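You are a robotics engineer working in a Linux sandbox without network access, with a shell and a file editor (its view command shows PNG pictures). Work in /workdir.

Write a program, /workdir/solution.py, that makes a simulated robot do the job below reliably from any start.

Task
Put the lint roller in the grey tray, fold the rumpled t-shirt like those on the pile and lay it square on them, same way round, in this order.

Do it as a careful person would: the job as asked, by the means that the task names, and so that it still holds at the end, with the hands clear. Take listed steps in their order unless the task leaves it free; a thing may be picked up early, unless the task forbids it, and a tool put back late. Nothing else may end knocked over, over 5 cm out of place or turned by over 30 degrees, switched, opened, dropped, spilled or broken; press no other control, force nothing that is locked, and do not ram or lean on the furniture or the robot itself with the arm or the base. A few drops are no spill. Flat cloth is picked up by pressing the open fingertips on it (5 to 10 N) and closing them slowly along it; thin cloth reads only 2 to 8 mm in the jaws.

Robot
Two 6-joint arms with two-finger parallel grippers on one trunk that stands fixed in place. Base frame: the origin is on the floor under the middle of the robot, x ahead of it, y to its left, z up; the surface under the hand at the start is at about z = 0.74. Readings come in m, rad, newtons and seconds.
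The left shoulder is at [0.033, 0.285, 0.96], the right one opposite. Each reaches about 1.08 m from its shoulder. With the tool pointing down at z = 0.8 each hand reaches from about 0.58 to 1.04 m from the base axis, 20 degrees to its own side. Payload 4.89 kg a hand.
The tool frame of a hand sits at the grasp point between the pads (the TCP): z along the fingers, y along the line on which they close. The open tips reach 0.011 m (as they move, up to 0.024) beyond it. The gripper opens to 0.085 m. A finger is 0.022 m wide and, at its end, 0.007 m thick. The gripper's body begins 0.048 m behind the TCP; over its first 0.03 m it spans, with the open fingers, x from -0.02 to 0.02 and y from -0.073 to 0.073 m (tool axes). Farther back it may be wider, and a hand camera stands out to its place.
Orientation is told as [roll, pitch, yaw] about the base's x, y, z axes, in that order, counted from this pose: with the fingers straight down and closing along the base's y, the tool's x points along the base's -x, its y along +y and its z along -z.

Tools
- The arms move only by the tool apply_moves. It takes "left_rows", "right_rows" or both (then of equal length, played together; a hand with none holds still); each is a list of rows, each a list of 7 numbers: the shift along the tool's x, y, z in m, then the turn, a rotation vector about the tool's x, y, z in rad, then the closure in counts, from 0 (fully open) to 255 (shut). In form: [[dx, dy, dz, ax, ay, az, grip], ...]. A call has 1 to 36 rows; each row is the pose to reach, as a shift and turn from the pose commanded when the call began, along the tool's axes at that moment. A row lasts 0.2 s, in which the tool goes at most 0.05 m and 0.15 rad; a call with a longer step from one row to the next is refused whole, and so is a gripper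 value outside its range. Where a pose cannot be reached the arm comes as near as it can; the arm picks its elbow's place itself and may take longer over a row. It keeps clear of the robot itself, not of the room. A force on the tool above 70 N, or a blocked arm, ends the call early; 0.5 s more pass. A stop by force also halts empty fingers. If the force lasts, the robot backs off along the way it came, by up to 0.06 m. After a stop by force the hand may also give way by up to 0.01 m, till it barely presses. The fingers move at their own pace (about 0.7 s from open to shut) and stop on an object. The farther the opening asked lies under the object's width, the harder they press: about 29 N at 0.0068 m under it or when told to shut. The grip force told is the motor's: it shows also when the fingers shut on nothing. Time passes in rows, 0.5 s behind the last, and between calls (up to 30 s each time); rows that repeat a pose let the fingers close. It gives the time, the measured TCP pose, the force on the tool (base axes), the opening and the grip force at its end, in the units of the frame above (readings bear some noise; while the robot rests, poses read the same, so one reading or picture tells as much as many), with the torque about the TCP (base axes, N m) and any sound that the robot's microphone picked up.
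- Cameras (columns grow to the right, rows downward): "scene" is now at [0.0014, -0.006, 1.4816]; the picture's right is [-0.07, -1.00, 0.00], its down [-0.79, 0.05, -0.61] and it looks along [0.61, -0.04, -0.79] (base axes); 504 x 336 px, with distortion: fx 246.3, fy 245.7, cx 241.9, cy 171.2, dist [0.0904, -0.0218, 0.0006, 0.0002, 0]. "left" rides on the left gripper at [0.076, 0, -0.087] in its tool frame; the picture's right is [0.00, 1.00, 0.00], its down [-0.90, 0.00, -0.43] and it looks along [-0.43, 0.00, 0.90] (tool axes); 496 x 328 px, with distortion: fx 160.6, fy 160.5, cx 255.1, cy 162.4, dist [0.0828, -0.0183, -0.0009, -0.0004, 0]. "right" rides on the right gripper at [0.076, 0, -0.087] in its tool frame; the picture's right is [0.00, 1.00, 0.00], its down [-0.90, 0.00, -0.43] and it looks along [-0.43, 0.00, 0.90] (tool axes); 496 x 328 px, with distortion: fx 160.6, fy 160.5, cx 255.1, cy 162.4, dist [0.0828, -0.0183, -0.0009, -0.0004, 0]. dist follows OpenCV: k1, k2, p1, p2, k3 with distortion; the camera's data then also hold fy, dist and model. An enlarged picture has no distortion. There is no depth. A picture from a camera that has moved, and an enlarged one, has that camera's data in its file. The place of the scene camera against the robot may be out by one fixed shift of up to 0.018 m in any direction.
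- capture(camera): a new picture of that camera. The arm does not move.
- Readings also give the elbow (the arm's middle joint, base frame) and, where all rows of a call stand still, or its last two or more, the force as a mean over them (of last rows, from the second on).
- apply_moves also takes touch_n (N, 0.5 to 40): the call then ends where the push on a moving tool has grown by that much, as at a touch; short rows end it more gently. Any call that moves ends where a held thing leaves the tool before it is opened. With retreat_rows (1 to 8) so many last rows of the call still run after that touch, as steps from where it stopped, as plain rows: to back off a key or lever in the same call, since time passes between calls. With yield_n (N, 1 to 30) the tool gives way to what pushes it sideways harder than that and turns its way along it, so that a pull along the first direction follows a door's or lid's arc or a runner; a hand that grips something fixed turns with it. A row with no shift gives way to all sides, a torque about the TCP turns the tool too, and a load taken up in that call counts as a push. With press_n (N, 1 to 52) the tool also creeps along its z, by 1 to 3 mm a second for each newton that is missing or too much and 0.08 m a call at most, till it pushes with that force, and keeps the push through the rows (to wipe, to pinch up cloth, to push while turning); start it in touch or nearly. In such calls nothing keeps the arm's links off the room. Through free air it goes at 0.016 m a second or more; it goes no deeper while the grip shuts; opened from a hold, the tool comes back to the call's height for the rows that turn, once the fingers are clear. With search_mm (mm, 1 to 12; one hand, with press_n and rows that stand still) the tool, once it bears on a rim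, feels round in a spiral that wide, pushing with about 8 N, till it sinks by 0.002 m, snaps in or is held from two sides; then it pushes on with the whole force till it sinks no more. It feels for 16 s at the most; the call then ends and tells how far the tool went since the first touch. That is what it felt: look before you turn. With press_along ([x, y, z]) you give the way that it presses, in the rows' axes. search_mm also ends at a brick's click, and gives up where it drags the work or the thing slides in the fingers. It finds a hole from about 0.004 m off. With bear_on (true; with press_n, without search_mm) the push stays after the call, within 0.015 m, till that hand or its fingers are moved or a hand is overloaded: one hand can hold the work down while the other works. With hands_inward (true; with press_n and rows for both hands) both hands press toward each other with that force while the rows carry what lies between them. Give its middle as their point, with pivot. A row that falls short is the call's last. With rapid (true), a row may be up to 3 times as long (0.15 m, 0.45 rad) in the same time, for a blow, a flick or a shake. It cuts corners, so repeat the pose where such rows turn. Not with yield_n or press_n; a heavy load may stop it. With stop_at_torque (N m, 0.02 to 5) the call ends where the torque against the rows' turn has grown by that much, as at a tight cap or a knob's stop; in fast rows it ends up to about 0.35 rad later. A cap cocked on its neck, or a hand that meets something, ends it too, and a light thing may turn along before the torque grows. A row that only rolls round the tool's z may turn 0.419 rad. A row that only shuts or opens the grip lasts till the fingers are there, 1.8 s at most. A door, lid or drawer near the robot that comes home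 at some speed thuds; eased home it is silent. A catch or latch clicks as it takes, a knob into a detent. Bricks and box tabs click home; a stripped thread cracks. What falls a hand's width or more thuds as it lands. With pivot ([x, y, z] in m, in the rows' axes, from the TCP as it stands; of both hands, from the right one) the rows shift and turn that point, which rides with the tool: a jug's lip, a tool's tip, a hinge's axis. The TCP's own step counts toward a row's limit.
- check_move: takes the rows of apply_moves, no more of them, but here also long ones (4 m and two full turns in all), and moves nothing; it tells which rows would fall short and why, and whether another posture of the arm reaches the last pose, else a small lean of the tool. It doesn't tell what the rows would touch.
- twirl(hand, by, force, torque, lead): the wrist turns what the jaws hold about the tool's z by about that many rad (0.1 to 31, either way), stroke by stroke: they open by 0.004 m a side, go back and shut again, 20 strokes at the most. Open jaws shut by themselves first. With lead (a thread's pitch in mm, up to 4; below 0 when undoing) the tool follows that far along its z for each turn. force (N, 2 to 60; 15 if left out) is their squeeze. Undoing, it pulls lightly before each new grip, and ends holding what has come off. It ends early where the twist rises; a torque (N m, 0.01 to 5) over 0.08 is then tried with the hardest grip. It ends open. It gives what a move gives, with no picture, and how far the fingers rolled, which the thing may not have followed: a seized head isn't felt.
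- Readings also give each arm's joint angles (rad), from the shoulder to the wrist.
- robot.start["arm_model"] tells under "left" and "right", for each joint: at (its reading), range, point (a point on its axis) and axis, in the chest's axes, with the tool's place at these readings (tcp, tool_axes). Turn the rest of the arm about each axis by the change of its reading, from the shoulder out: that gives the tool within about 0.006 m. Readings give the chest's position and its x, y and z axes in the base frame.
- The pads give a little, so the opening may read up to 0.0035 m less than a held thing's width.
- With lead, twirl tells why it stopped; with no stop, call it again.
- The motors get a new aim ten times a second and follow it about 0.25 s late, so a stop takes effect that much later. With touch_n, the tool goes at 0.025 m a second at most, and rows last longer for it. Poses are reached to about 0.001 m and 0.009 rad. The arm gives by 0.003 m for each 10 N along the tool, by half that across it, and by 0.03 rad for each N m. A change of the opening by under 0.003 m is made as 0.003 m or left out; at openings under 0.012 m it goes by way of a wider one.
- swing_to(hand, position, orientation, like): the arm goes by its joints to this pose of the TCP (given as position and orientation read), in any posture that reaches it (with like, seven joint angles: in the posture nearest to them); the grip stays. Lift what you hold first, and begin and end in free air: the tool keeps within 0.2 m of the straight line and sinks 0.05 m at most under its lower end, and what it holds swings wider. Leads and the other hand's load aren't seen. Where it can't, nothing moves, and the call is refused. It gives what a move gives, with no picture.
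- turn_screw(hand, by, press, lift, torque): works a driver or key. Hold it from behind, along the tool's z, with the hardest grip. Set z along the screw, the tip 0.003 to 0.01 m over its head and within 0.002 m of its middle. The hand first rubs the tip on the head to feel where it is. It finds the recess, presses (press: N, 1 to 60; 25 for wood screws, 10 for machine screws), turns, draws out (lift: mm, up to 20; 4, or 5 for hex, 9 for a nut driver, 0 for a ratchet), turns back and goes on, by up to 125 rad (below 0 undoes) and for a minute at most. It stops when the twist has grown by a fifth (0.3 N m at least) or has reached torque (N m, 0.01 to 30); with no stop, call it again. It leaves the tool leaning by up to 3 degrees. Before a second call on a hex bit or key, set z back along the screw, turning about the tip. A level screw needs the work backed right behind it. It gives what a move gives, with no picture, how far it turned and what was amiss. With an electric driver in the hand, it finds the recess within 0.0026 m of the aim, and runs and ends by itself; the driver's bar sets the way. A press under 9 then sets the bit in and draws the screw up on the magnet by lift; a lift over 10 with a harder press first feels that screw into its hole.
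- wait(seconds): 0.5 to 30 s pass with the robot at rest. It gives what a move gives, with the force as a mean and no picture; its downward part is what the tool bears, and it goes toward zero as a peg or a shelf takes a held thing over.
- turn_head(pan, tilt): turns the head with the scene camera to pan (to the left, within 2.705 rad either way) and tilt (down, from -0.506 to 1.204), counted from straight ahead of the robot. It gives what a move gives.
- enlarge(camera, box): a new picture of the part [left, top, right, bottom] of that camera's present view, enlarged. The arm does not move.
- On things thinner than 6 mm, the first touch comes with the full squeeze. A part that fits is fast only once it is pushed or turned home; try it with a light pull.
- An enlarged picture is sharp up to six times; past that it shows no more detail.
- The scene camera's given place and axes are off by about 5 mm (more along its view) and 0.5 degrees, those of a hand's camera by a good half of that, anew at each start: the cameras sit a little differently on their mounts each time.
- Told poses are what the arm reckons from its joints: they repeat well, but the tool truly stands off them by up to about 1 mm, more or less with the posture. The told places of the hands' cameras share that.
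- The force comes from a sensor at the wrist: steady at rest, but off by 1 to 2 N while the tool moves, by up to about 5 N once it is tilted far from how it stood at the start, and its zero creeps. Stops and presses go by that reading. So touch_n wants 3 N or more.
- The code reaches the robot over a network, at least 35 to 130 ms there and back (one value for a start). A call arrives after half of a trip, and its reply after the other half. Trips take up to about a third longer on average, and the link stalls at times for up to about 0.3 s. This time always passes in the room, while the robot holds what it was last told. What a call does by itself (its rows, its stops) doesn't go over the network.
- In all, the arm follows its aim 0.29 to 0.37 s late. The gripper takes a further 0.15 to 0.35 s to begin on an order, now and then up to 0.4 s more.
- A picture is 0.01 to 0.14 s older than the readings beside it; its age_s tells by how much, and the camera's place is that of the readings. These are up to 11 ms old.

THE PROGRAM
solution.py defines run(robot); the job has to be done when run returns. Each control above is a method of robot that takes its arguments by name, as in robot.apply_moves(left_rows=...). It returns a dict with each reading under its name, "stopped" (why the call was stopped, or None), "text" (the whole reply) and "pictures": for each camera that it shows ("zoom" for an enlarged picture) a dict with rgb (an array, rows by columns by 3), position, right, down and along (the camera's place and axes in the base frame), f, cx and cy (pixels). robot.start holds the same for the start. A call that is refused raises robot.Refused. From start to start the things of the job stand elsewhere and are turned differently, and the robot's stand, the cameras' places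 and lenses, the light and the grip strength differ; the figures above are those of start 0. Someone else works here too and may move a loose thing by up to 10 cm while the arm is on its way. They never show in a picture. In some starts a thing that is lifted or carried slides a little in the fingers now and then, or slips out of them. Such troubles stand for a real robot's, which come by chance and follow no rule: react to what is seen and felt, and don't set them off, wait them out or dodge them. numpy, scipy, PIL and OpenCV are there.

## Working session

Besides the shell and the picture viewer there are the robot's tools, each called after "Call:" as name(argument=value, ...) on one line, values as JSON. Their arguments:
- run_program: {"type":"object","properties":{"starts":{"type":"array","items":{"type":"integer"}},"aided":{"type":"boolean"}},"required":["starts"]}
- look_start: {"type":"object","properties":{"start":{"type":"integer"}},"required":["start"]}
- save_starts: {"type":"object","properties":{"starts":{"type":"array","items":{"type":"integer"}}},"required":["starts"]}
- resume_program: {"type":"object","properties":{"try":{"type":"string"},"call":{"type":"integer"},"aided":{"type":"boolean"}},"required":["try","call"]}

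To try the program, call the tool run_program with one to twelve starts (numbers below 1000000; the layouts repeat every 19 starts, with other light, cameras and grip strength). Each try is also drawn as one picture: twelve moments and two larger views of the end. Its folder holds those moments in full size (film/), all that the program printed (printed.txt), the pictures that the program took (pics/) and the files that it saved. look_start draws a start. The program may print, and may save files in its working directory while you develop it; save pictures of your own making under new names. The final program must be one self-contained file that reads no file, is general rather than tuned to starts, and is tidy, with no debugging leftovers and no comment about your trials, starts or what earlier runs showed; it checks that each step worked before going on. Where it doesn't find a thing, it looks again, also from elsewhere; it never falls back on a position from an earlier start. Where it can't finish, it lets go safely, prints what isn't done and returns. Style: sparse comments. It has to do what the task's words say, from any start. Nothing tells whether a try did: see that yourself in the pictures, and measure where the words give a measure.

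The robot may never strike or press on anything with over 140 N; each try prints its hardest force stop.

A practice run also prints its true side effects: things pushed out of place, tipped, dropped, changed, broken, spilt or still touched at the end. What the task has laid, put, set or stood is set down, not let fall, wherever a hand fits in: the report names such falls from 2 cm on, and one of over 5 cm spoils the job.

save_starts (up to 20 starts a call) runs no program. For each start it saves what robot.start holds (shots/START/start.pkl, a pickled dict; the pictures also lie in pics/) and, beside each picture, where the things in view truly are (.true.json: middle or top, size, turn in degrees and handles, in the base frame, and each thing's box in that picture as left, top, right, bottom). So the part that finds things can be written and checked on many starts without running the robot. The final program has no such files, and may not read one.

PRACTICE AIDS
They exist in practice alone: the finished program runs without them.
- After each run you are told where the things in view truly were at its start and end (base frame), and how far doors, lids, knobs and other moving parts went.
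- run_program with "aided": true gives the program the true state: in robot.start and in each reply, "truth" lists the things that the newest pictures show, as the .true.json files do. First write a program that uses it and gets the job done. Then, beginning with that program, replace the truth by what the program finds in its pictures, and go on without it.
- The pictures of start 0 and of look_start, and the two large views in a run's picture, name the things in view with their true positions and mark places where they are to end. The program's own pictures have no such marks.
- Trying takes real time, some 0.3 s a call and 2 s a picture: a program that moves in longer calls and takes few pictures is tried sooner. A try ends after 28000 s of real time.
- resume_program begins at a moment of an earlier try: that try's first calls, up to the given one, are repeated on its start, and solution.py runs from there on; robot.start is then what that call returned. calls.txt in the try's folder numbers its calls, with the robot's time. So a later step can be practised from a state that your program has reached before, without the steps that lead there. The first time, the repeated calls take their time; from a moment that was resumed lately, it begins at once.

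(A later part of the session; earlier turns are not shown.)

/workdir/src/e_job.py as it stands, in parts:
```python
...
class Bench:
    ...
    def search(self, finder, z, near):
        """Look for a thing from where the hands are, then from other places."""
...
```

View /tmp/ends.png

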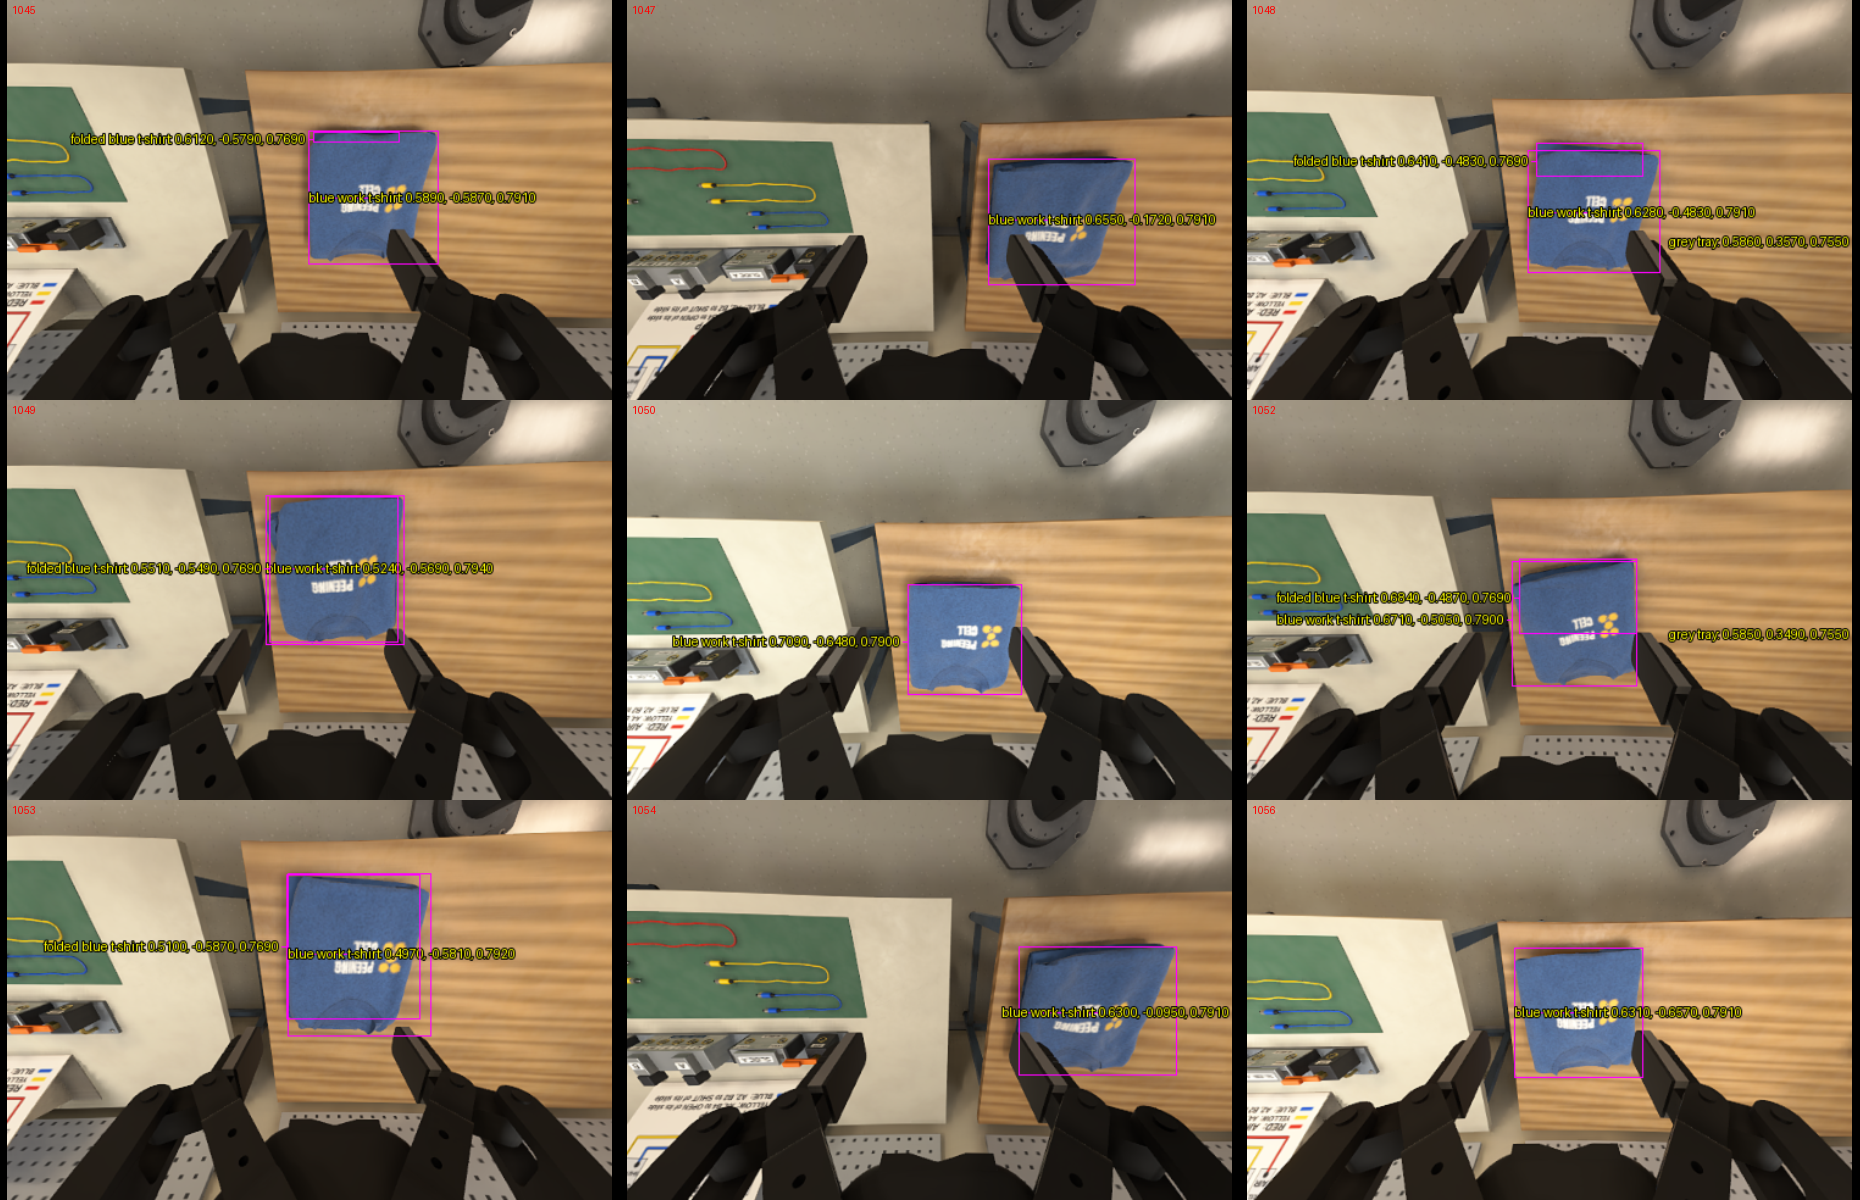

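View /tmp/ends2.png

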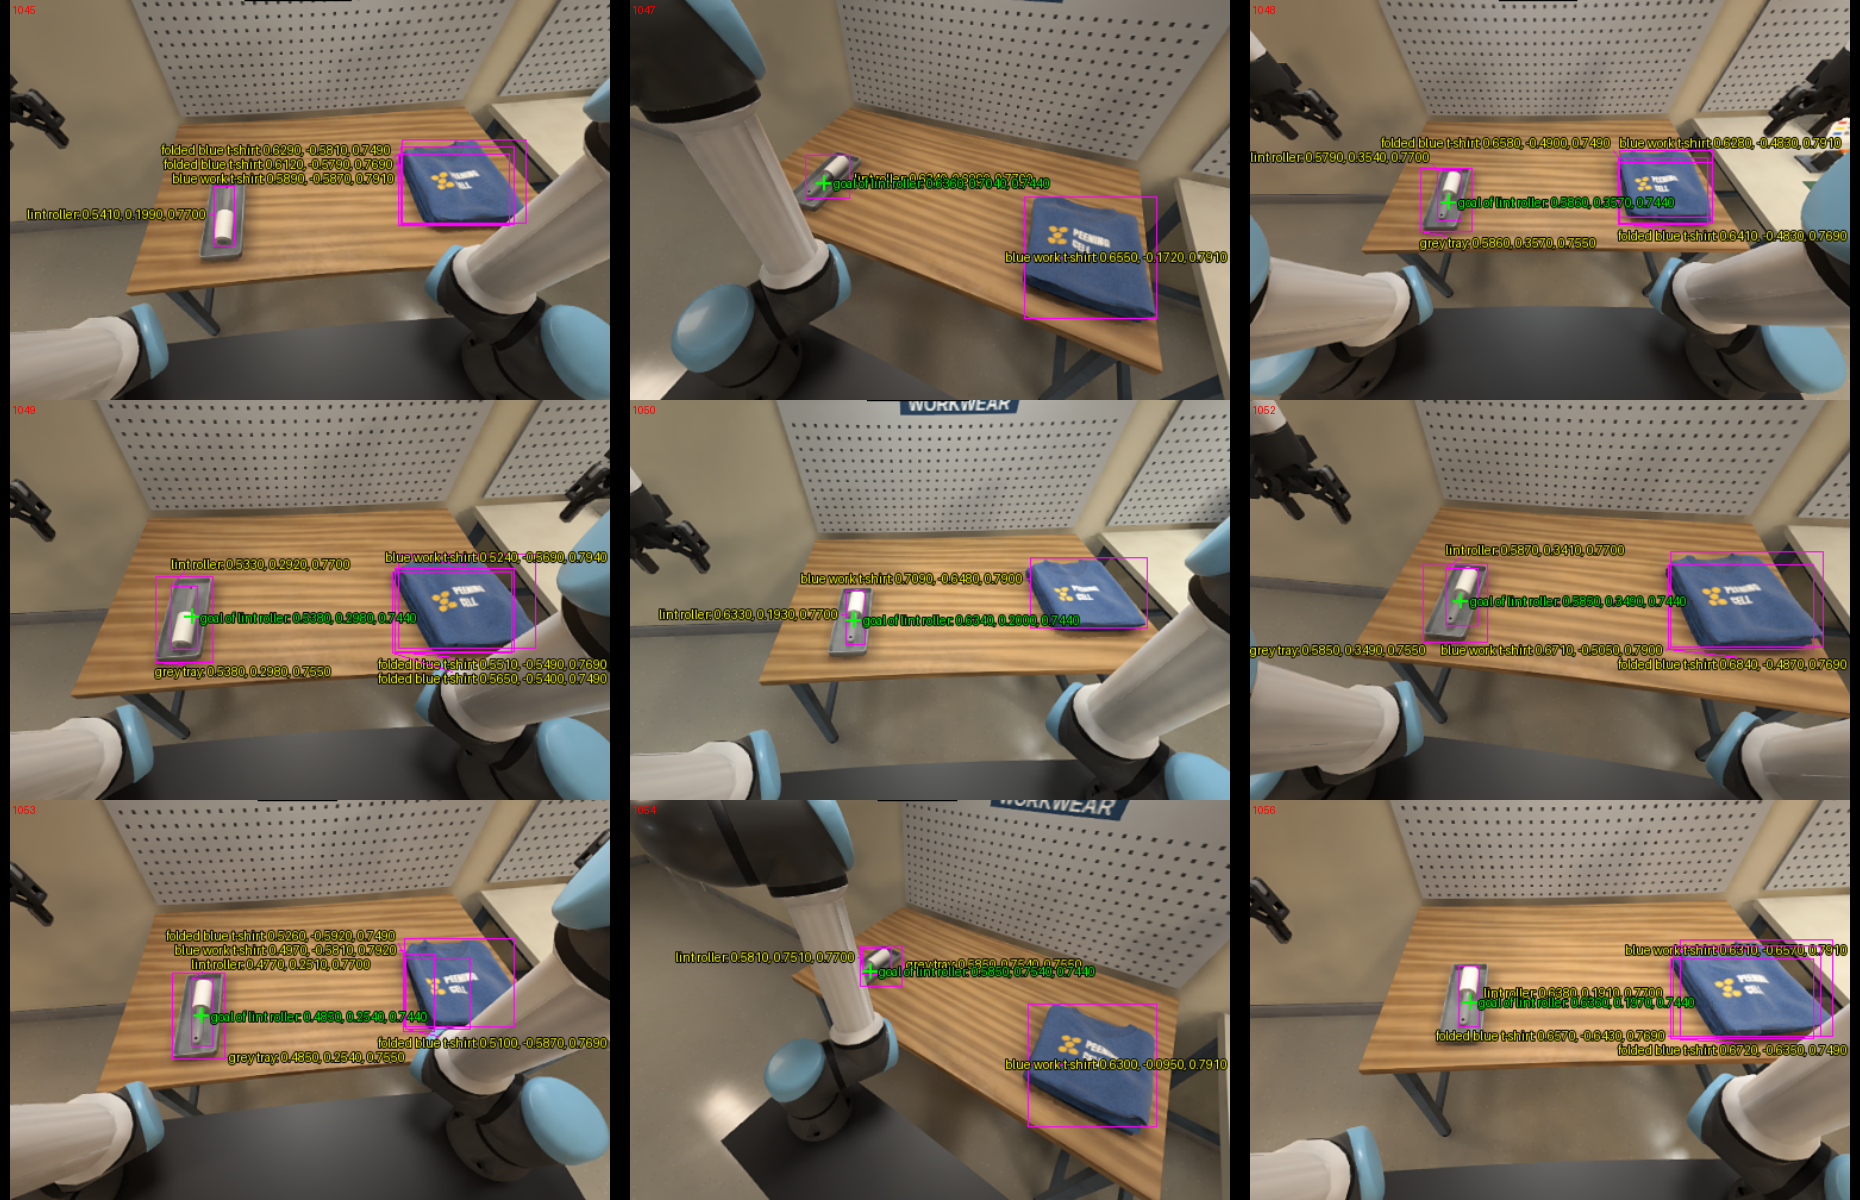

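```bash
cd /workdir; python3 - <<'EOF'
import re,glob
for d in sorted(glob.glob('runs/02[45]_*')):
    L=[l.split() for l in open(f'{d}/calls.txt') if re.match(r'\d',l)]
    out=[];n=0;k=0;c=0
    for l in L+[['0','0','s','apply_moves']]:
        if l[3] in('capture','enlarge'):
            k+=1;t=l[1]
        else:
            if k:
                if k==1: out.append(f'{n}c')
                else: out.append(f'{n}@{float(t):.0f}')
                n=0;k=0
            n+=1
    print(d[5:],' '.join(o for o in out[6:])[:330])
EOF
cat dev/story.py
```

```text
024_start1020 7c 6c 1@62 10c 18c 3c 13c 24c 3@205 14c 3@245 16c 3@288 15c 5@322 2@326 5@340 8c 12@382 1@383 1@385 5@400 5@410 5@421 5@431 5@441 5@451 5@462 5@472 2c 6c
024_start1021 1@53 10c 13c 11c 3c 14c 3c 19c 3@226 13c 3@266 13c 3@305 12c 9@338 2@343 5@359 8c 12@404 1@406 1@408 5@424 2c 6c
024_start1022 1@50 9c 20c 3c 16c 3c 17c 3@203 12c 3@242 15c 3@278 20c 14c 3c 16c 3c 13c 3c 15@472 10c 23c 3@547 6c 6c
024_start1023 1@51 9c 19c 3c 17c 3@161 15c 3@201 15c 3@241 15c 5@273 2@279 5@295 10c 12@343 1@345 1@348 5@363 2c 6c
024_start1024 1@49 10c 17c 3c 19c 3@148 15c 3@190 15c 3@224 15c 6@258 2@263 5@277 8c 12@318 1@320 1@321 5@335 2c 6c
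024_start1025 1@50 9c 20c 3c 17c 3c 13c 3c 15c 3c 15c 3@268 13c 3@300 15c 3@340 18@360 13c 6@391 2@397 5@410 8c 12@454 1@456 1@457 5@472 2c 6c
024_start1026 1@50 10c 15c 3c 13c 3c 14c 3c 19c 3@241 17c 3@290 13c 3@324 13c 5@357 2@362 5@376 13@410 1@413 5@427 1@430 9c 3c 12c 19c 3@542 6c 6c
024_start1027 1@52 10c 15c 6@126 12@159 9c 13c 3c 11c 24c 3c 15@339 9c 15c 3c 19c 3@440 13c 3@475 14c 3@510 17c 5@552 2@558 5@571 5@585 14@620 1@622 5@638 1@642 6c 6c
024_start1028 5@58 1@61 10c 17c 3c 19c 3@165 1@168 10c 19c 3c 19c 3c 17c 3c 14c 3c 12c 3@401 10c 15c 3c 18c 3c 15c 3c 18c 3c 17c 3@630 9@647 2c 6c
024_start1030 1@53 9c 18c 3c 19c 3c 24c 3@210 14c 3@248 14c 3@284 14c 6@312 2@316 5@330 7c 13@373 1@374 1@377 5@391 2c 6c
024_start1032 1@47 10c 18c 3c 10c 18c 3c 13@211 11c 16c 3c 17c 3@319 11c 19c 3@387 15c 3@427 14c 5@458 2@463 5@477 8c 10@519 1@520 1@521 5@535 2c 6c
024_start1035 5@57 1@60 10c 15c 3c 16c 14@197 10c 13c 3c 17c 3c 16c 6@345 1@347 9c 20c 3c 16c 3c 16c 3c 19c 3@534 13c 3@565 9@582 1@583 1@584 2c 6c
025_start1045 1@49 10c 17c 19c 19c 20c 18@270 10c 22c 21c 22@430 11c 20c 21c 24@583 19@624 17@660 18@698 22@735 2@739 5@753 22@797 1@799 1@800 5@814 2c 6c
025_start1046 1@51 10c 20c 21c 17c 21@243 19@284 19@329 22@371 10c 3c 13c 25@490 18@527 17@561 16@595 18@632 10c 25@710 19@758 19@792 18@826 22@861 15@900 9c 24@964 17@999 18@1036 8c 22c 17c 22@1182 18@1216 19@1257 17@1296 20@1332 2@1337 5@1350 5@1363 18@1405 1@1407 5@1422 1@1426 11c 3c 13c 26@1540 6c 6c
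025_start1047 5@60 1@63 9c 21c 22@167 1@169 20@224 17@260 18@298 22@328 2@333 16c 3c 12c 21@452 22@484 20@512 2@516 20@558 1@560 1@562 5@574 2c 6c
025_start1048 1@51 10c 22c 21@153 18@193 18@231 23@260 2@266 5@279 21@322 1@324 1@325 5@340 2c 6c
025_start1049 1@52 9c 21c 19@151 10c 24@214 18@252 18@291 15@324 2@329 5@342 21@383 1@385 1@387 5@401 2c 6c
025_start1050 1@49 9c 24c 24@154 16@186 19@226 22@260 2@266 5@282 21@326 1@328 1@330 5@346 2c 6c
025_start1051 1@47 10c 21c 20@147 10c 20c 17c 19c 19c 20@371 16@405 13@439 17@476 18@502 2@507 5@520 13@556 1@558 5@572 1@575 10c 17c 21@682 15@712 17@748 19@777 2@782 5@796 16@834 1@836 1@838 13@869 5@882 1@885 10c 23c 19c 20c 22c 23@1119 17@1159 14@1195 14@1230 17@1254 2@1258 5@1271 21@1314 1@1316 3@1324 1@1326 3@1333 1@1336 3@1343 1@1346 3
025_start1052 1@47 9c 23c 21c 18c 20c 21@273 10c 28@346 16@388 17@423 20@448 2@454 5@469 22@514 1@516 1@517 5@531 2c 6c
025_start1053 1@46 10c 22c 17c 18c 17c 23@266 18@305 17@337 22@375 2@380 5@393 21@438 1@440 1@442 5@457 2c 6c
025_start1054 5@58 1@60 10c 20c 22c 20c 25@250 1@253 10c 12c 21c 25@389 1@391 24@423 18@457 17@492 23@523 2@528 21@572 1@574 1@576 5@588 2c 6c
025_start1055 1@47 11c 22c 19c 17c 22c 20@282 11c 23@351 19@394 17@430 21@464 2@468 5@483 20@526 1@529 1@531 12@559 5@573 1@575 10c 18c 19c 23c 20c 21@810 11c 17c 21c 20c 20c 18@1040 10c 25c 22c 20c 19c 21@1268 11c 19c 21c 17c 19c 18@1490 16@1528 6c 6c
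025_start1056 1@49 9c 12c 20c 24@186 19@223 17@253 14@283 2@288 5@302 21@345 1@348 1@350 5@364 2c 6c
import sys,re,glob
for s in sys.argv[2:]:
    d=glob.glob(f'/workdir/runs/{sys.argv[1]}_start{s}')[0]; t=r=0; out=[]; last=None; n=0
    for l in open(d+'/log.txt'):
        m=re.match(r'(\d+) \w+ r(\d+) t([\d.]+)',l)
        if m: n,r,t=int(m[1]),int(m[2]),float(m[3]); continue
        w=l.split()
        if len(w)<2 or w[0]!='#': continue
        if w[1]=='taut': last=w; continue
        if last: out.append('taut%s/%s'%(last[2],last[3][:3])); last=None
        if w[1]=='state': out.append('\n  [%d t%.0f r%d] %s'%(n,t,r,' '.join(w[2:])))
        if w[1]=='pinch': out.append('p'+''.join('%s%.1f/%.0f'%(h[0].upper(),float(g),float(f)) for h,g,f in re.findall(r'(left|right):\[\[[^\]]*\] \S+ \S+ (\S+) (\S+)',l)))
        if w[1] in('TROUBLE','OUT'): out.append('!!'+' '.join(w[2:])[:50])
        if w[1] in('turn','halve','laid','goal'): out.append(w[1].upper())
    print('==',s,' '.join(out),'\n  end t%.0f r%d'%(t,r))
```

```bash
cd /workdir; cat src/b_motion.py; sed -n 1,225p src/e_job.py | grep -v '#D$'
```

```text
# ---------------------------------------------------------------- motion

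class Goal:
    """Where a hand is to go; what is None stays. R leans by itself where the reach needs it."""

    def __init__(self, p=None, R=None, opening=None):
        self.p = None if p is None else np.array(p, float)
        self.R, self.opening = R, opening


class Leg:
    """One straight stretch for one or both hands; pace is the longest step of a row."""

    def __init__(self, goals=None, pace=0.048, rows=1, **hands):
        self.goals, self.pace, self.rows = dict(goals or {}, **hands), pace, rows


FAST = 0.13
FREE_AIR = 0.85
LINK_RADII = (0.1, 0.07, 0.065, 0.056, 0.056, 0.056)
MARGINS = (0.008, 0.02, 0.035, 0.05, 0.07)


class Hands:
    def __init__(self, robot):
        self.robot = robot
        self.now = robot.start
        self.arm = {h: Arm(h, robot.start) for h in HANDS}
        self.p, self.R, self.opening = {}, {}, {}
        for h in HANDS:
            self.sync(h)
            self.opening[h] = OPEN if self.gap(h) > 0.02 else SHUT
        self.wanted = dict(self.R)

    def pose(self, h):
        turn = Rotation.from_euler('xyz', self.now[h + '_orientation']).as_matrix()
        return np.array(self.now[h + '_position'], float), turn @ DOWNWARD

    def sync(self, h):
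        self.p[h], self.R[h] = self.pose(h)

    def gap(self, h):
        return self.now[h + '_opening']

    def squeeze(self, h):
        return self.now[h + '_finger_force']

    def force(self, h):
        return np.array(self.now[h + '_force'], float)

    def holds(self, h):
        return self.squeeze(h) > 1.5 and self.gap(h) > 0.0012

    def clearance(self, poses):
        """The least room between the two arms at these poses."""
        balls = []
        for h in HANDS:
            found = self.arm[h].solve(*poses[h])
            if found is None:
                return -1.0
            balls.append(np.linspace(found[1][:-1], found[1][1:], 10, axis=1).reshape(-1, 3))
        radii = np.repeat(LINK_RADII, 10)
        return float((np.linalg.norm(balls[0][:, None] - balls[1], axis=2) - radii[:, None] - radii).min())

    def posture(self, wanted, fixed, margin=MARGINS[0]):
        """Poses that lean from those wanted just as far as the reach and the margin to the other arm need."""
        poses = dict(fixed)
        for h, (p, R) in wanted.items():
            poses[h] = (p, self.arm[h].lean_to_reach(p, R))
            if poses[h][1] is None:
                raise Trouble(f'the {h} hand cannot reach {np.round(p, 2)}')
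        room = self.clearance(poses)
        for _ in range(16):
            if room >= margin or not wanted:
                break
            tries = [{**poses, h: (poses[h][0], rotation(lean * at(along(way), 0)) @ poses[h][1])}
                     for h in wanted for way in np.arange(8) * np.pi / 4 for lean in (0.08, 0.3)[:1 + (room < -0.04)]]
            best = max(tries, key=self.clearance)
            if self.clearance(best) <= room:
                break
            poses, room = best, self.clearance(best)
        return poses

    def plan(self, legs, margin):
        """Rows as absolute poses for each hand, and the orientations wanted at the end."""
        moving = [h for h in HANDS if any(h in leg.goals for leg in legs)]
        poses = {h: (self.p[h], self.R[h]) for h in HANDS}
        wanted, opening = dict(self.wanted), dict(self.opening)
        rows = {h: [] for h in moving}
        for leg in legs:
            goals = {h: leg.goals.get(h, Goal()) for h in moving}
            shift = {h: np.zeros(3) if goal.p is None else goal.p - poses[h][0] for h, goal in goals.items()}
            turn = {h: np.zeros(3) if goal.R is None else rotvec(wanted[h].T @ goal.R) for h, goal in goals.items()}
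            widen = {h: 0 if goal.opening is None else goal.opening - opening[h] for h, goal in goals.items()}
            active = [h for h in moving if norm(shift[h]) + norm(turn[h]) > 1e-6]
            piece = 0.048 * (8 if margin == MARGINS[0] else 3)
            pieces = max(1, int(np.ceil(max(norm(shift[h]) for h in moving) / piece)))
            for _ in range(pieces):
                for h in active:
                    wanted[h] = wanted[h] @ rotation(turn[h] / pieces)
                to = self.posture({h: (poses[h][0] + shift[h] / pieces, wanted[h]) for h in active}, poses, margin)
                turns = {h: rotvec(poses[h][1].T @ to[h][1]) for h in moving}
                turn_pace = 0.14 if leg.pace <= 0.05 else 0.3
                count = max([leg.rows] + [int(np.ceil(max(norm(shift[h]) / pieces / leg.pace,
                                                           norm(turns[h]) / turn_pace))) for h in moving])
                for h in moving:
                    p, R = poses[h]
                    rows[h] += [(p + u * shift[h] / pieces, R @ rotation(u * turns[h]),
                                 opening[h] + u * widen[h] / pieces) for u in np.arange(1, count + 1) / count]
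                    opening[h] += widen[h] / pieces
                poses = to
        return rows, wanted

    def relative(self, rows):
        """Absolute poses as the arguments of a call."""
        return {h + '_rows': [[*map(float, self.R[h].T @ (p - self.p[h])), *map(float, rotvec(self.R[h].T @ R)),
                               float(np.clip(255 * (1 - opening / OPEN), 0, 255))] for p, R, opening in poses]
                for h, poses in rows.items()}

    def arms_meet(self, rows):
        """Where the arms come close on these rows, the robot is asked."""
        count = len(next(iter(rows.values())))
        room = [self.clearance({h: rows[h][i][:2] if h in rows else (self.p[h], self.R[h]) for h in HANDS}) for i in range(count)]
        if min(room) > 0.06:
            return False
        asked = np.sort(np.argsort(room)[:36])
        try:
            reply = self.robot.check_move(**self.relative({h: [poses[i] for i in asked] for h, poses in rows.items()}))
        except self.robot.Refused:
            return min(room) < 0
        note('check', min(room), reply['text'][:150]) #D
        return 'other arm' in reply['text']

    def go(self, *legs, **options):
        """Play the legs. Returns True where a touch that was asked for ended them."""
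        for margin in MARGINS:
            rows, wanted = self.plan(legs, margin)
            if not self.arms_meet(rows):
                break
        else:
            raise Trouble('the arms would meet')
        if any(leg.pace > 0.05 for leg in legs):
            options['rapid'] = True
        for first in range(0, len(next(iter(rows.values()))), 36):
            batch = {h: poses[first:first + 36] for h, poses in rows.items()}
            try:
                self.now = self.robot.apply_moves(**self.relative(batch), **options)
            except self.robot.Refused as refusal:
                raise Trouble(f'a move was refused: {refusal}')
            short = 'out of reach' in self.now['text']
            for h, poses in batch.items():
                self.p[h], self.R[h], self.opening[h] = poses[-1]
                self.wanted[h] = wanted[h]
                off = norm(self.pose(h)[0] - self.p[h])
                if self.now['stopped'] or short or (off > 0.002 and self.p[h][2] > FREE_AIR):
                    self.sync(h)
                    short = short and (off > 0.01 or len(batch) > 1)
            if self.now['stopped'] and 'touch_n' in options and 'as was asked' in self.now['stopped']:
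                return True
            if self.now['stopped'] or short:
                raise Trouble(self.now['stopped'] or 'a move fell short')
        return False


# ---------------------------------------------------------------- the table and its rigid things

ROLL, BALANCE, ROLL_MIDDLE = 0.0255, 0.035, 0.055
TRAY_FLOOR, TRAY_RIM = 0.004, 0.028
DRIFT = 0.3


class Bench:
    """Looking at the table; moving the roller, the tray and the pile."""

    def __init__(self, robot):
        self.robot = robot
        self.hands = Hands(robot)
        self.go = self.hands.go
        self.z = 0.74
        self.cast = {}
        self.roller_yaw = 0.0
        self.dice = np.random.default_rng(0)
        self.first = [self.label(camera, robot.start['pictures'][camera]) for camera in HANDS + ('scene',)]

    def label(self, camera, picture):
        picture = dict(picture, rgb=np.ascontiguousarray(picture['rgb'], np.uint8),
                       position=np.array(picture['position'], float), doubt=float(camera == 'scene'))
        picture['hidden'] = robot_mask(picture, self.hands)
        if camera not in self.cast:
            self.cast[camera] = colour_cast([picture])
        picture['cast'] = self.cast[camera]
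        return picture

    def picture(self, camera):
        return self.label(camera, self.robot.capture(camera=camera)['pictures'][camera])

    def enlarged(self, camera, picture, points):
        """A sharper picture of the part of the view that holds these points."""
        height, width = picture['rgb'].shape[:2]
        uv = project(picture, points)
        low = np.clip(uv.min(0) - 3, 0, (width - 30, height - 20))
        high = np.clip(uv.max(0) + 3, low + (30, 20), (width, height))
        reply = self.robot.enlarge(camera=camera, box=[int(v) for v in (*low, *high)])
        return self.label(camera, reply['pictures']['zoom'])

    def over(self, h, xy, height):
        """A goal from which the hand's camera has that place in the clear part of its view."""
        arm = self.hands.arm[h]
        x, y = max(xy[0], 0.36), xy[1]
        for _ in range(40):
            for lean in np.arange(0, 0.36, 0.05):
                p = np.array([x - 0.9 * height * np.tan(lean), y, self.z + height])
                if arm.reaches(p, tool(0, lean), 0.025):
                    return Goal(p, tool(0, lean), OPEN)
            x, y = (x, y) + 0.02 * unit(arm.base[:2] - (x, y))
        raise Trouble(f'the {h} hand cannot look at {np.round(xy, 2)}')

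    def rest(self, h):
        """A place out of the other hand's way."""
        y = max(self.table[3] - 0.1, 0.45) if h == 'left' else min(self.table[2] + 0.15, -0.45)
        return self.over(h, (0.45, y), 0.4)

    def on_table(self, grid, margin=0.012):
        near, far, right, left = self.table
        return grid.fill([(near + margin, right + margin), (far - margin, right + margin),
                          (far - margin, left - margin), (near + margin, left - margin)])

    def survey(self):
        room = Grid((0.1, -1.3), (1.5, 1.3), 0.006)
        self.table = find_table(Map(room, self.first, self.z))
        for pan in (0.0, 0.6, -0.6):
            if self.table is None:
                self.robot.turn_head(pan=pan, tilt=0.85)
                self.table = find_table(Map(room, [self.picture('scene')], self.z))
        if self.table is None:
            raise Trouble('the table is not in sight')
        near, far, right, left = self.table
        for shift in (0.0, 0.1, -0.08):
            self.go(Leg(left=self.over('left', (near + 0.24 + shift, left - 0.3), 0.44),
                        right=self.over('right', (near + 0.3 + shift, right + 0.33), 0.46), pace=FAST))
            self.cast = {'scene': self.cast['scene']}
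            pictures = [self.picture(h) for h in HANDS]
            seen = find_table(Map(room, pictures, self.z))
            if seen is None:
                continue
            self.table = (seen[0], far, seen[2], seen[3])
            self.grid = Grid((seen[0] - 0.15, seen[2] - 0.03), (far, seen[3] + 0.03), 0.003)
            top = Map(self.grid, pictures, self.z + 0.03)
            table = self.on_table(self.grid)
            self.tray, pile = find_tray(top, table), find_pile(self.grid, top.cloth(table))
            if self.tray is not None and pile is not None:
                self.pile = Box.around(self.grid.outline(pile))
                return
        raise Trouble('the tray or the pile is not in sight')

    def feel_pile(self):
        """The pile's height, by a light touch."""
        hands, spot, opening = self.hands, self.pile.place(-0.1, 0), 0.04
        self.go(Leg(right=Goal(at(spot, self.z + 0.16), tool(), opening), pace=FAST),
                Leg(right=Goal(at(spot, self.z + 0.1))))
        if not self.go(Leg(right=Goal(at(spot, self.z + 0.03)), pace=0.0025), touch_n=4):
            raise Trouble('the pile was not felt')
        p, R = hands.pose('right')
        self.pile_z = p[2] - fingertip_depth(R, opening)
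        self.go(Leg(right=Goal(at(spot, self.z + 0.2)), pace=FAST))

    def see_pile(self, z, views, bound=np.inf):
        """The cloth at the pile's place and right of that bound, on the plane at height z; views are (ahead, left, height)."""
        pile, pictures = self.pile, []
        for ahead, left, height in views:
            self.go(Leg(right=self.over('right', pile.place(ahead, left), height), pace=FAST))
            pictures.append(self.enlarged('right', self.picture('right'), [at(c, z) for c in pile.corners(0.11)]))
        grid = Grid(pile.centre - 0.35, pile.centre + 0.35, 0.002)
        top = Map(grid, pictures, z)
        within = grid.fill(pile.corners(0.11)) & self.on_table(grid, -0.02) & (grid.xy[..., 1] < bound - 0.016)
        mask = find_pile(grid, agreed_cloth(grid, pictures, z, within))
        return Shirt(top, mask) if mask is not None and whole(top, mask) else None

    def measure_pile(self, z, bound=np.inf):
        """Find the outline of the pile's top, which is at about that height."""
        for view in ((0.01, 0, 0.42), (-0.04, 0.12, 0.5), (0.07, -0.06, 0.5)):
            seen = self.see_pile(z - 0.004, [view], bound)
            box = seen and seen.folded(self.pile.yaw)
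            if box is not None:
                self.pile = box
                return seen
        raise Trouble('the pile is not in sight')

    def pushing_pose(self, ends, yaw, way):
        """Orientation, opening and height with which both fingers push the lowest shirt between these places."""
        arm = self.hands.arm['right']
        for tilt in np.arange(0, 0.61, 0.03):
            R = rotation(-tilt * at(across(along(yaw)), 0)) @ tool(yaw + way * np.pi / 2)
            opening = min(OPEN, 0.01 / max(np.sin(tilt), 0.01))
            z = self.z + 0.003 + fingertip_depth(R, opening)
            if all(arm.reaches(at(xy, z + dz), R) for xy in ends for dz in (0, 0.06)):
                return R, opening, z
        raise Trouble('the side of the pile is out of reach')

    def push_pile(self, goal, z, bound=np.inf):
        """Push the pile sideways toward that box with the flats of the fingers, then look at it."""
        pile = self.pile
        yaw = pile.yaw + np.clip(wrap(goal.yaw - pile.yaw), -0.2, 0.2)
        ahead = along(yaw)
        sideways = (goal.centre - pile.centre) @ across(ahead)
        way, distance = np.sign(sideways), abs(sideways)
        normal = way * across(ahead)
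        drift = np.clip((goal.centre - pile.centre) @ ahead / distance, -DRIFT, DRIFT)
        contact = pile.place(0.008 - 0.4 * drift * pile.width, -way * pile.width / 2)
        path = normal + drift * ahead
        begin = contact - 0.045 * normal
        R, opening, level = self.pushing_pose([begin, contact + distance * path], yaw, way)
        if R[2, 2] > -0.999:
            distance = min(distance, 0.1)
        end = contact + distance * path - 0.014 * normal
        self.go(Leg(left=self.rest('left'), right=Goal(at(begin, level + 0.14), R, opening), pace=FAST),
                Leg(right=Goal(at(begin, level + 0.05))))
        touched = self.go(Leg(right=Goal(at(begin, level))), touch_n=6)
        if self.hands.p['right'][2] > level + 0.006:
            end = begin
        else:
            level += 0.002 * touched
            self.go(Leg(right=Goal(at(contact - 0.014 * normal, level)), pace=0.012), Leg(right=Goal(at(end, level)), pace=0.018))
            self.pile = Box(pile.centre + distance * path, pile.length, pile.width, yaw)
        self.go(Leg(right=Goal(at(end - 0.03 * normal, level + 0.01))), Leg(right=Goal(at(end - 0.04 * normal, level + 0.15))))
        self.measure_pile(z, bound)

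    def bring_pile(self, goal, z):
        """A push drifts only so far lengthwise, so a lengthwise error is taken out in a zigzag."""
        for _ in range(8):
            ahead, left = goal.local(self.pile.centre)
            if abs(left) < 0.018 and abs(ahead) < 0.03:
                return
            zigzag = abs(ahead) > 0.025 + DRIFT * abs(left) and left < 0.03
            self.push_pile(Box(goal.place(ahead / 2, 0.12), 0, 0, goal.yaw) if zigzag else goal, z)
        if norm(self.pile.centre - goal.centre) > 0.04:
            raise Trouble('the pile does not come to its place')

    def search(self, finder, z, near):
        """Look for a thing from where the hands are, then from other places."""
        x, y = near
        for offset in (None, (0.0, 0.42), (0.1, 0.5), (-0.1, 0.36), (0.22, 0.45)):
            if offset is not None:
                middle = np.clip(y, self.table[2] + 0.4, self.table[3] - 0.3)
                self.go(Leg({h: self.over(h, (x + offset[0], middle + 0.22 * SIDE[h]), offset[1]) for h in HANDS}, FAST))
            pictures = [self.picture(h) for h in HANDS]
            pictures.sort(key=lambda picture: norm(picture['position'][:2] - near))
            for views in ([pictures[0]], [pictures[1]], pictures):
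                found = finder(Map(self.grid, views, z), self.on_table(self.grid, 0.004))
                if found is not None:
                    return found
        return None

    def see_tray(self):
        """Look at the tray from above. Returns the roller if that lies in it or on it."""
        self.go(Leg(left=self.over('left', self.tray.place(0.01, 0), 0.32), pace=FAST))
        top = Map(self.grid, [self.picture('left')], self.z + TRAY_RIM)
        tray = find_tray(top, self.on_table(self.grid, 0.004)) or self.search(find_tray, self.z + TRAY_RIM, self.tray.centre)
        roll = find_roll(top, self.grid.fill((tray or self.tray).corners(0.08)))
        if tray is None and roll is None:
            raise Trouble('the tray is not in sight')
        if tray is not None and (roll is None or tray.length < self.tray.length + 0.015):
            self.tray = tray
        return roll and self.with_handle(roll, top)

    def with_handle(self, roll, top):
        """The whole roller of a roll: its handle lies on the side with no wood or cloth, else as it last lay."""
        def grey(yaw):
            handle = Box(roll.centre - 0.11 * along(yaw), 0.08, 0.016, yaw)
            cells = top.grid.fill(handle.corners()) & top.seen
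            return np.mean(abs(top.tint[cells]) < 0.14) if cells.any() else 0.5
        yaw = self.roller_yaw + wrap(roll.yaw - self.roller_yaw, np.pi)
        if grey(yaw + np.pi) > grey(yaw) + 0.3:
            yaw += np.pi
        return Box(roll.centre - ROLL_MIDDLE * along(yaw), 0.216, roll.width, yaw)

    def in_tray(self, roller):
        ends = self.tray.local([roller.place(way * roller.length / 2, 0) for way in (1, -1)])
        return bool(np.all(abs(ends) < (self.tray.length / 2 - 0.004, self.tray.width / 2 - 0.015)))

    def roller_anywhere(self, top, table):
```

```bash
cd /workdir; python3 - <<'EOF'
import re,glob
for d in sorted(glob.glob('runs/0[12]*_*')):
    if d<'runs/017': continue
    try: L=open(d+'/log.txt').read().split('\n')
    except: continue
    for i,l in enumerate(L):
        if l.startswith('# goal'):
            out=[]
            for m in L[i+1:i+90]:
                w=m.split()
                if len(w)<2 or w[0]!='#': continue
                if w[1]=='pinch': out.append('p'+' '.join('%s%.1f/%.0f'%(h[0].upper(),float(g),float(f)) for h,g,f in re.findall(r'(left|right):\[\[[^\]]*\] \S+ \S+ (\S+) (\S+)',m)))
                if w[1]=='tightened': out.append('T'+re.sub(r'(\.\d)\d+',r'\1',' '.join(w[2:])).replace('left:','L').replace('right:','R'))
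                if w[1]=='hold': out.append('h'+re.sub(r'(\.\d)\d+',r'\1',' '.join(w[2:])).replace('left:','L').replace('right:','R'))
                if w[1]=='TROUBLE': out.append('!!'+' '.join(w[2:])[:45]);break
                if w[1]=='laid': out.append('LAID '+re.search(r'edges.*collar',m)[0][:60]);break
                if w[1]=='state': break
            print(d[5:].replace('start',''),' '.join(out)[:290])
EOF
```

```text
018_5 !!the pile is not in sight
Traceback (most recent call last):
  File "<stdin>", line 16, in <module>
TypeError: 'NoneType' object is not subscriptable
```

```bash
cd /workdir; cat > /tmp/c.py <<'EOF'
import re,glob
for d in sorted(glob.glob('runs/0[12]*_*')):
    if d<'runs/019': continue
    try: L=open(d+'/log.txt').read().split('\n')
    except: continue
    for i,l in enumerate(L):
        if l.startswith('# goal'):
            out=[]
            for m in L[i+1:i+90]:
                w=m.split()
                if len(w)<2 or w[0]!='#': continue
                if w[1]=='pinch': out.append('p'+' '.join('%s%.1f/%.0f'%(h[0].upper(),float(g),float(f)) for h,g,f in re.findall(r'(left|right):\[\[[^\]]*\] \S+ \S+ (\S+) (\S+)',m)))
                if w[1]=='tightened': out.append('T'+re.sub(r'(\.\d)\d+',r'\1',' '.join(w[2:])).replace('left:','L').replace('right:','R'))
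                if w[1]=='hold': out.append('h'+re.sub(r'(\.\d)\d+',r'\1',' '.join(w[2:])).replace('left:','L').replace('right:','R'))
                if w[1]=='TROUBLE': out.append('!!'+' '.join(w[2:])[:45]);break
                if w[1]=='laid': out.append('LAID');break
                if w[1]=='state': break
            print(d[5:].replace('start',''),' '.join(out)[:260])
EOF
python3 /tmp/c.py; grep -h '^# laid' runs/02[234]*/log.txt | cut -c1-200
```

```text
019_5 pL7.9/7 R8.4/6 T{R[3.7 6.5 23.6]} h{L[7.9 7.5], R[6.5 23.6]} h{L[7.2 5.6], R[6.5 22.8]} h{L[7.2 5.1], R[6.5 22.7]} LAID
020_191 !!the pile is not in sight
020_193 pL7.2/4 R8.7/9 T{L[3.7 5.7 9.2]} h{L[5.3 8.8], R[8.4 8.0]} h{L[5.3 7.9], R[8.0 7.5]} h{L[5.3 7.8], R[8.4 7.7]} LAID
020_195 pL8.1/4 R6.8/12 T{L[3.7 6.5 26.9]} h{L[5.9 26.8], R[6.8 11.8]} h{L[5.9 25.7], R[6.8 11]} h{L[6.5 15.5], R[6.8 11.8]} LAID
020_197 pL5.9/11 R6.3/11 h{L[5.9 11.2], R[6.3 11.5]} h{L[5.6 9.3], R[5.9 9.4]} h{L[5.6 8.7], R[5.9 10.4]} LAID
020_205 pL7.6/4 R6.5/29 T{L[3.7 5.9 12.2]} h{L[5.9 11.8], R[6.5 28.3]} !!stopped in row 24 (right hand): the held thin
020_207 pL8.4/4 R8.4/5 T{L[3.7 5.7 5.3]} T{L[0.4 3.6 27.5], R[3.7 7.2 11.5]} h{L[3.6 27.3], R[7.2 11.4]} h{L[3.6 28.2], R[7.2 10.0]} h{L[3.6 27.8], R[7.2 10.8]} LAID
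022_574 pL9.2/7 R8.8/4 T{R[3.7 7.2 12.2]} h{L[8.8 5.7], R[6.8 10.9]} h{L[7.9 3.4], R[6.8 10.6]} h{L[8.5 4.0], R[6.8 10.6]} LAID
022_578 pL6.5/15 R7.2/5 T{R[3.7 5.5 11.7]} h{L[6.1 15.3], R[5.1 11.5]} h{L[6.1 14], R[5.1 10.2]} h{L[6.1 14.1], R[5.1 10.4]} LAID
022_582 pL8.0/4 R9.2/6 T{L[3.7 6.1 6.8]} h{L[6.1 7.0], R[9.2 5.9]} h{L[5.7 6.2], R[8.4 4.4]} h{L[5.7 6.7], R[8.8 5.5]} LAID
022_586 pL8.1/7 R7.2/4 T{R[3.7 5.7 11.9]} h{L[8.1 7.1], R[5.7 11.4]} h{L[7.5 6.0], R[5.1 10.5]} h{L[7.5 5.5], R[5.1 10.4]} LAID
023_1010 pL8.8/15 R7.9/5 T{R[3.7 6.4 21.7]} h{L[8.4 14.4], R[6.4 21.4]} h{L[7.7 10.9], R[5.9 20.9]} h{L[7.7 5.4], R[5.9 20.9]} LAID
023_1014 pL8.4/6 R8.7/4 T{R[3.7 6.1 12.6]} T{L[3.7 6.5 17.5]} h{L[6.5 17], R[6.5 6.4]} h{L[6.1 16.3], R[6.1 6.2]} h{L[6.5 9.1], R[6.5 6.5]} LAID
023_1015 pL10.7/0 R8.1/4 T{L[3.7 6.4 13.5], R[3.7 6.4 14.9]} h{L[6.4 12.8], R[6.4 15]} h{L[6.1 11.8], R[6.4 14.2]} h{L[6.1 12.2], R[6.4 15.3]} LAID
023_1017 pL5.1/10 R5.1/16 h{L[4.8 9.4], R[5.1 14.9]} h{L[4.8 8.8], R[5.1 15.1]} h{L[4.8 8.9], R[5.1 15.3]} LAID
023_1018 pL5.5/18 R8.1/8 h{L[5.2 15.8], R[8.1 7.7]} h{L[4.9 14.6], R[7.5 5.9]} h{L[4.9 14.5], R[7.5 6.2]} LAID
023_1019 pL8.4/8 R8.4/6 h{L[8.0 7.4], R[8.4 5.6]} h{L[8.0 3.4], R[7.6 3.5]} h{L[8.0 3.9], R[8.0 3.4]} LAID
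024_1020 pL6.7/9 R7.9/5 T{R[3.7 6.0 25.1]} h{L[6.5 6.3], R[6.0 25.2]} h{L[6.0 5.5], R[6.0 13.1]} h{L[6.0 5.7], R[6.0 13.1]} LAID
024_1021 pL8.6/7 R6.8/5 T{R[3.5 6.1 9.3]} h{L[8.3 5.2], R[5.8 8.8]} h{L[7.9 4.8], R[5.8 8.3]} h{L[8.3 4.8], R[6.1 9.1]} LAID
024_1023 pL8.4/9 R6.7/7 T{L[3.7 6.3 8.7]} h{L[6.3 8.6], R[6.7 6.6]} h{L[6.1 7.7], R[6.3 5.9]} h{L[6.3 8.8], R[6.3 5.5]} LAID
024_1024 pL8.5/6 R7.5/13 h{L[8.5 5.4], R[7.3 12.2]} h{L[8.0 4.0], R[6.7 10.3]} h{L[8.0 4.2], R[6.7 11]} LAID
024_1025 pL8.0/4 R8.4/4 T{L[3.7 6.1 21.3], R[3.7 6.5 15.7]} h{L[6.1 11.1], R[6.5 15.1]} h{L[5.3 7.9], R[5.7 10.5]} h{L[5.3 8.2], R[6.1 11]} LAID
024_1026 pL6.1/28 R8.5/8 h{L[6.1 28.2], R[8.2 6.2]} !!stopped in row 28 (left hand): the held thing
024_1027 pL7.3/7 R7.3/9 h{L[6.7 6.0], R[7.3 10.2]} !!stopped in row 18 (left hand): the held thing
024_1030 pL5.9/7 R9.2/11 h{L[5.6 5.6], R[8.5 7.5]} h{L[5.6 4.7], R[7.6 6.3]} h{L[5.6 4.7], R[7.9 7.2]} LAID
024_1032 pL9.0/6 R8.3/5 T{R[3.7 6.4 11.3]} h{L[8.3 5.1], R[6.4 8.6]} h{L[8.0 4.9], R[6.1 7.8]} h{L[8.0 4.2], R[6.1 8.5]} LAID
# laid [0.006 -0.001] 0.354 0.276 0.829 edges [0.009 0.004] proud 0.005 0.013 collar -0.001 print [0.000 0.002] 71.56
# laid [0.006 -0.000] 0.354 0.276 0.781 edges [0.009 0.004] proud 0.005 0.013 collar -0.001 print [-0.001 0.001] 72.04
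# laid [-0.001 -0.004] 0.355 0.282 -1.031 edges [0.004 0.010] proud 0.008 0.017 collar -0.007 print [-0.006 0.046] 73.4
# laid [-0.001 -0.004] 0.356 0.283 -1.236 edges [0.005 0.011] proud 0.007 0.017 collar -0.005 print [-0.006 0.046] 74.32
# laid [-0.001 0.000] 0.350 0.284 -0.386 edges [-0.000 0.005] proud 0.006 0.011 collar 0.002 print [-0.030 0.035] 70.16
# laid [-0.001 -0.000] 0.351 0.285 -0.046 edges [-0.000 0.006] proud 0.006 0.011 collar 0.002 print [-0.031 0.034] 72.12
# laid [-0.008 0.003] 0.351 0.275 -1.149 edges [0.010 0.007] proud 0.006 0.018 collar -0.003 print [-0.023 0.041] 71.24
# laid [-0.008 0.002] 0.351 0.275 -0.985 edges [0.011 0.006] proud 0.006 0.018 collar -0.003 print [-0.022 0.041] 71.4
# laid [0.000 -0.004] 0.348 0.280 -0.345 edges [-0.001 0.008] proud 0.006 0.014 collar 0.002 print [-0.027 0.027] 72.04
# laid [0.000 -0.001] 0.354 0.288 0.049 edges [0.001 0.009] proud 0.006 0.014 collar 0.007 print [-0.033 0.031] 73.84
# laid [-0.003 -0.002] 0.358 0.285 -0.542 edges [0.007 0.009] proud 0.005 0.012 collar 0.006 print [-0.034 0.028] 70.08
# laid [-0.001 0.007] 0.344 0.277 -0.754 edges [-0.002 0.010] proud 0.008 0.018 collar -0.034 print [-0.019 -0.007] 69.44
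# laid [-0.006 -0.002] 0.353 0.284 -1.845 edges [0.006 0.007] proud 0.007 0.013 collar -0.005 print [-0.031 0.008] 69.16
# laid [-0.002 -0.001] 0.347 0.276 -0.256 edges [0.000 0.003] proud 0.004 0.007 collar -0.008 print [-0.033 0.011] 72.28
# laid [-0.002 -0.009] 0.357 0.288 0.884 edges [0.004 0.016] proud 0.005 0.018 collar -0.015 print [-0.022 0.013] 70.96
# laid [0.004 0.000] 0.356 0.283 -0.764 edges [0.006 0.006] proud 0.006 0.011 collar -0.000 print [-0.012 0.037] 69
# laid [-0.006 -0.003] 0.348 0.276 0.243 edges [0.005 0.006] proud 0.002 0.008 collar -0.000 print [-0.035 0.028] 71.32
# laid [-0.007 -0.001] 0.342 0.276 0.692 edges [0.005 0.005] proud 0.008 0.012 collar -0.004 print [-0.031 0.022] 67.36
# laid [-0.000 -0.005] 0.353 0.280 -0.157 edges [0.002 0.010] proud 0.007 0.013 collar -0.008 print [-0.009 0.021] 70.2
# laid [-0.008 -0.001] 0.351 0.284 0.558 edges [0.007 0.007] proud 0.004 0.011 collar -0.003 print [-0.046 0.044] 71.32
# laid [-0.001 0.000] 0.349 0.278 -0.297 edges [0.000 0.004] proud 0.005 0.008 collar 0.007 print [-0.031 0.034] 69.84
```

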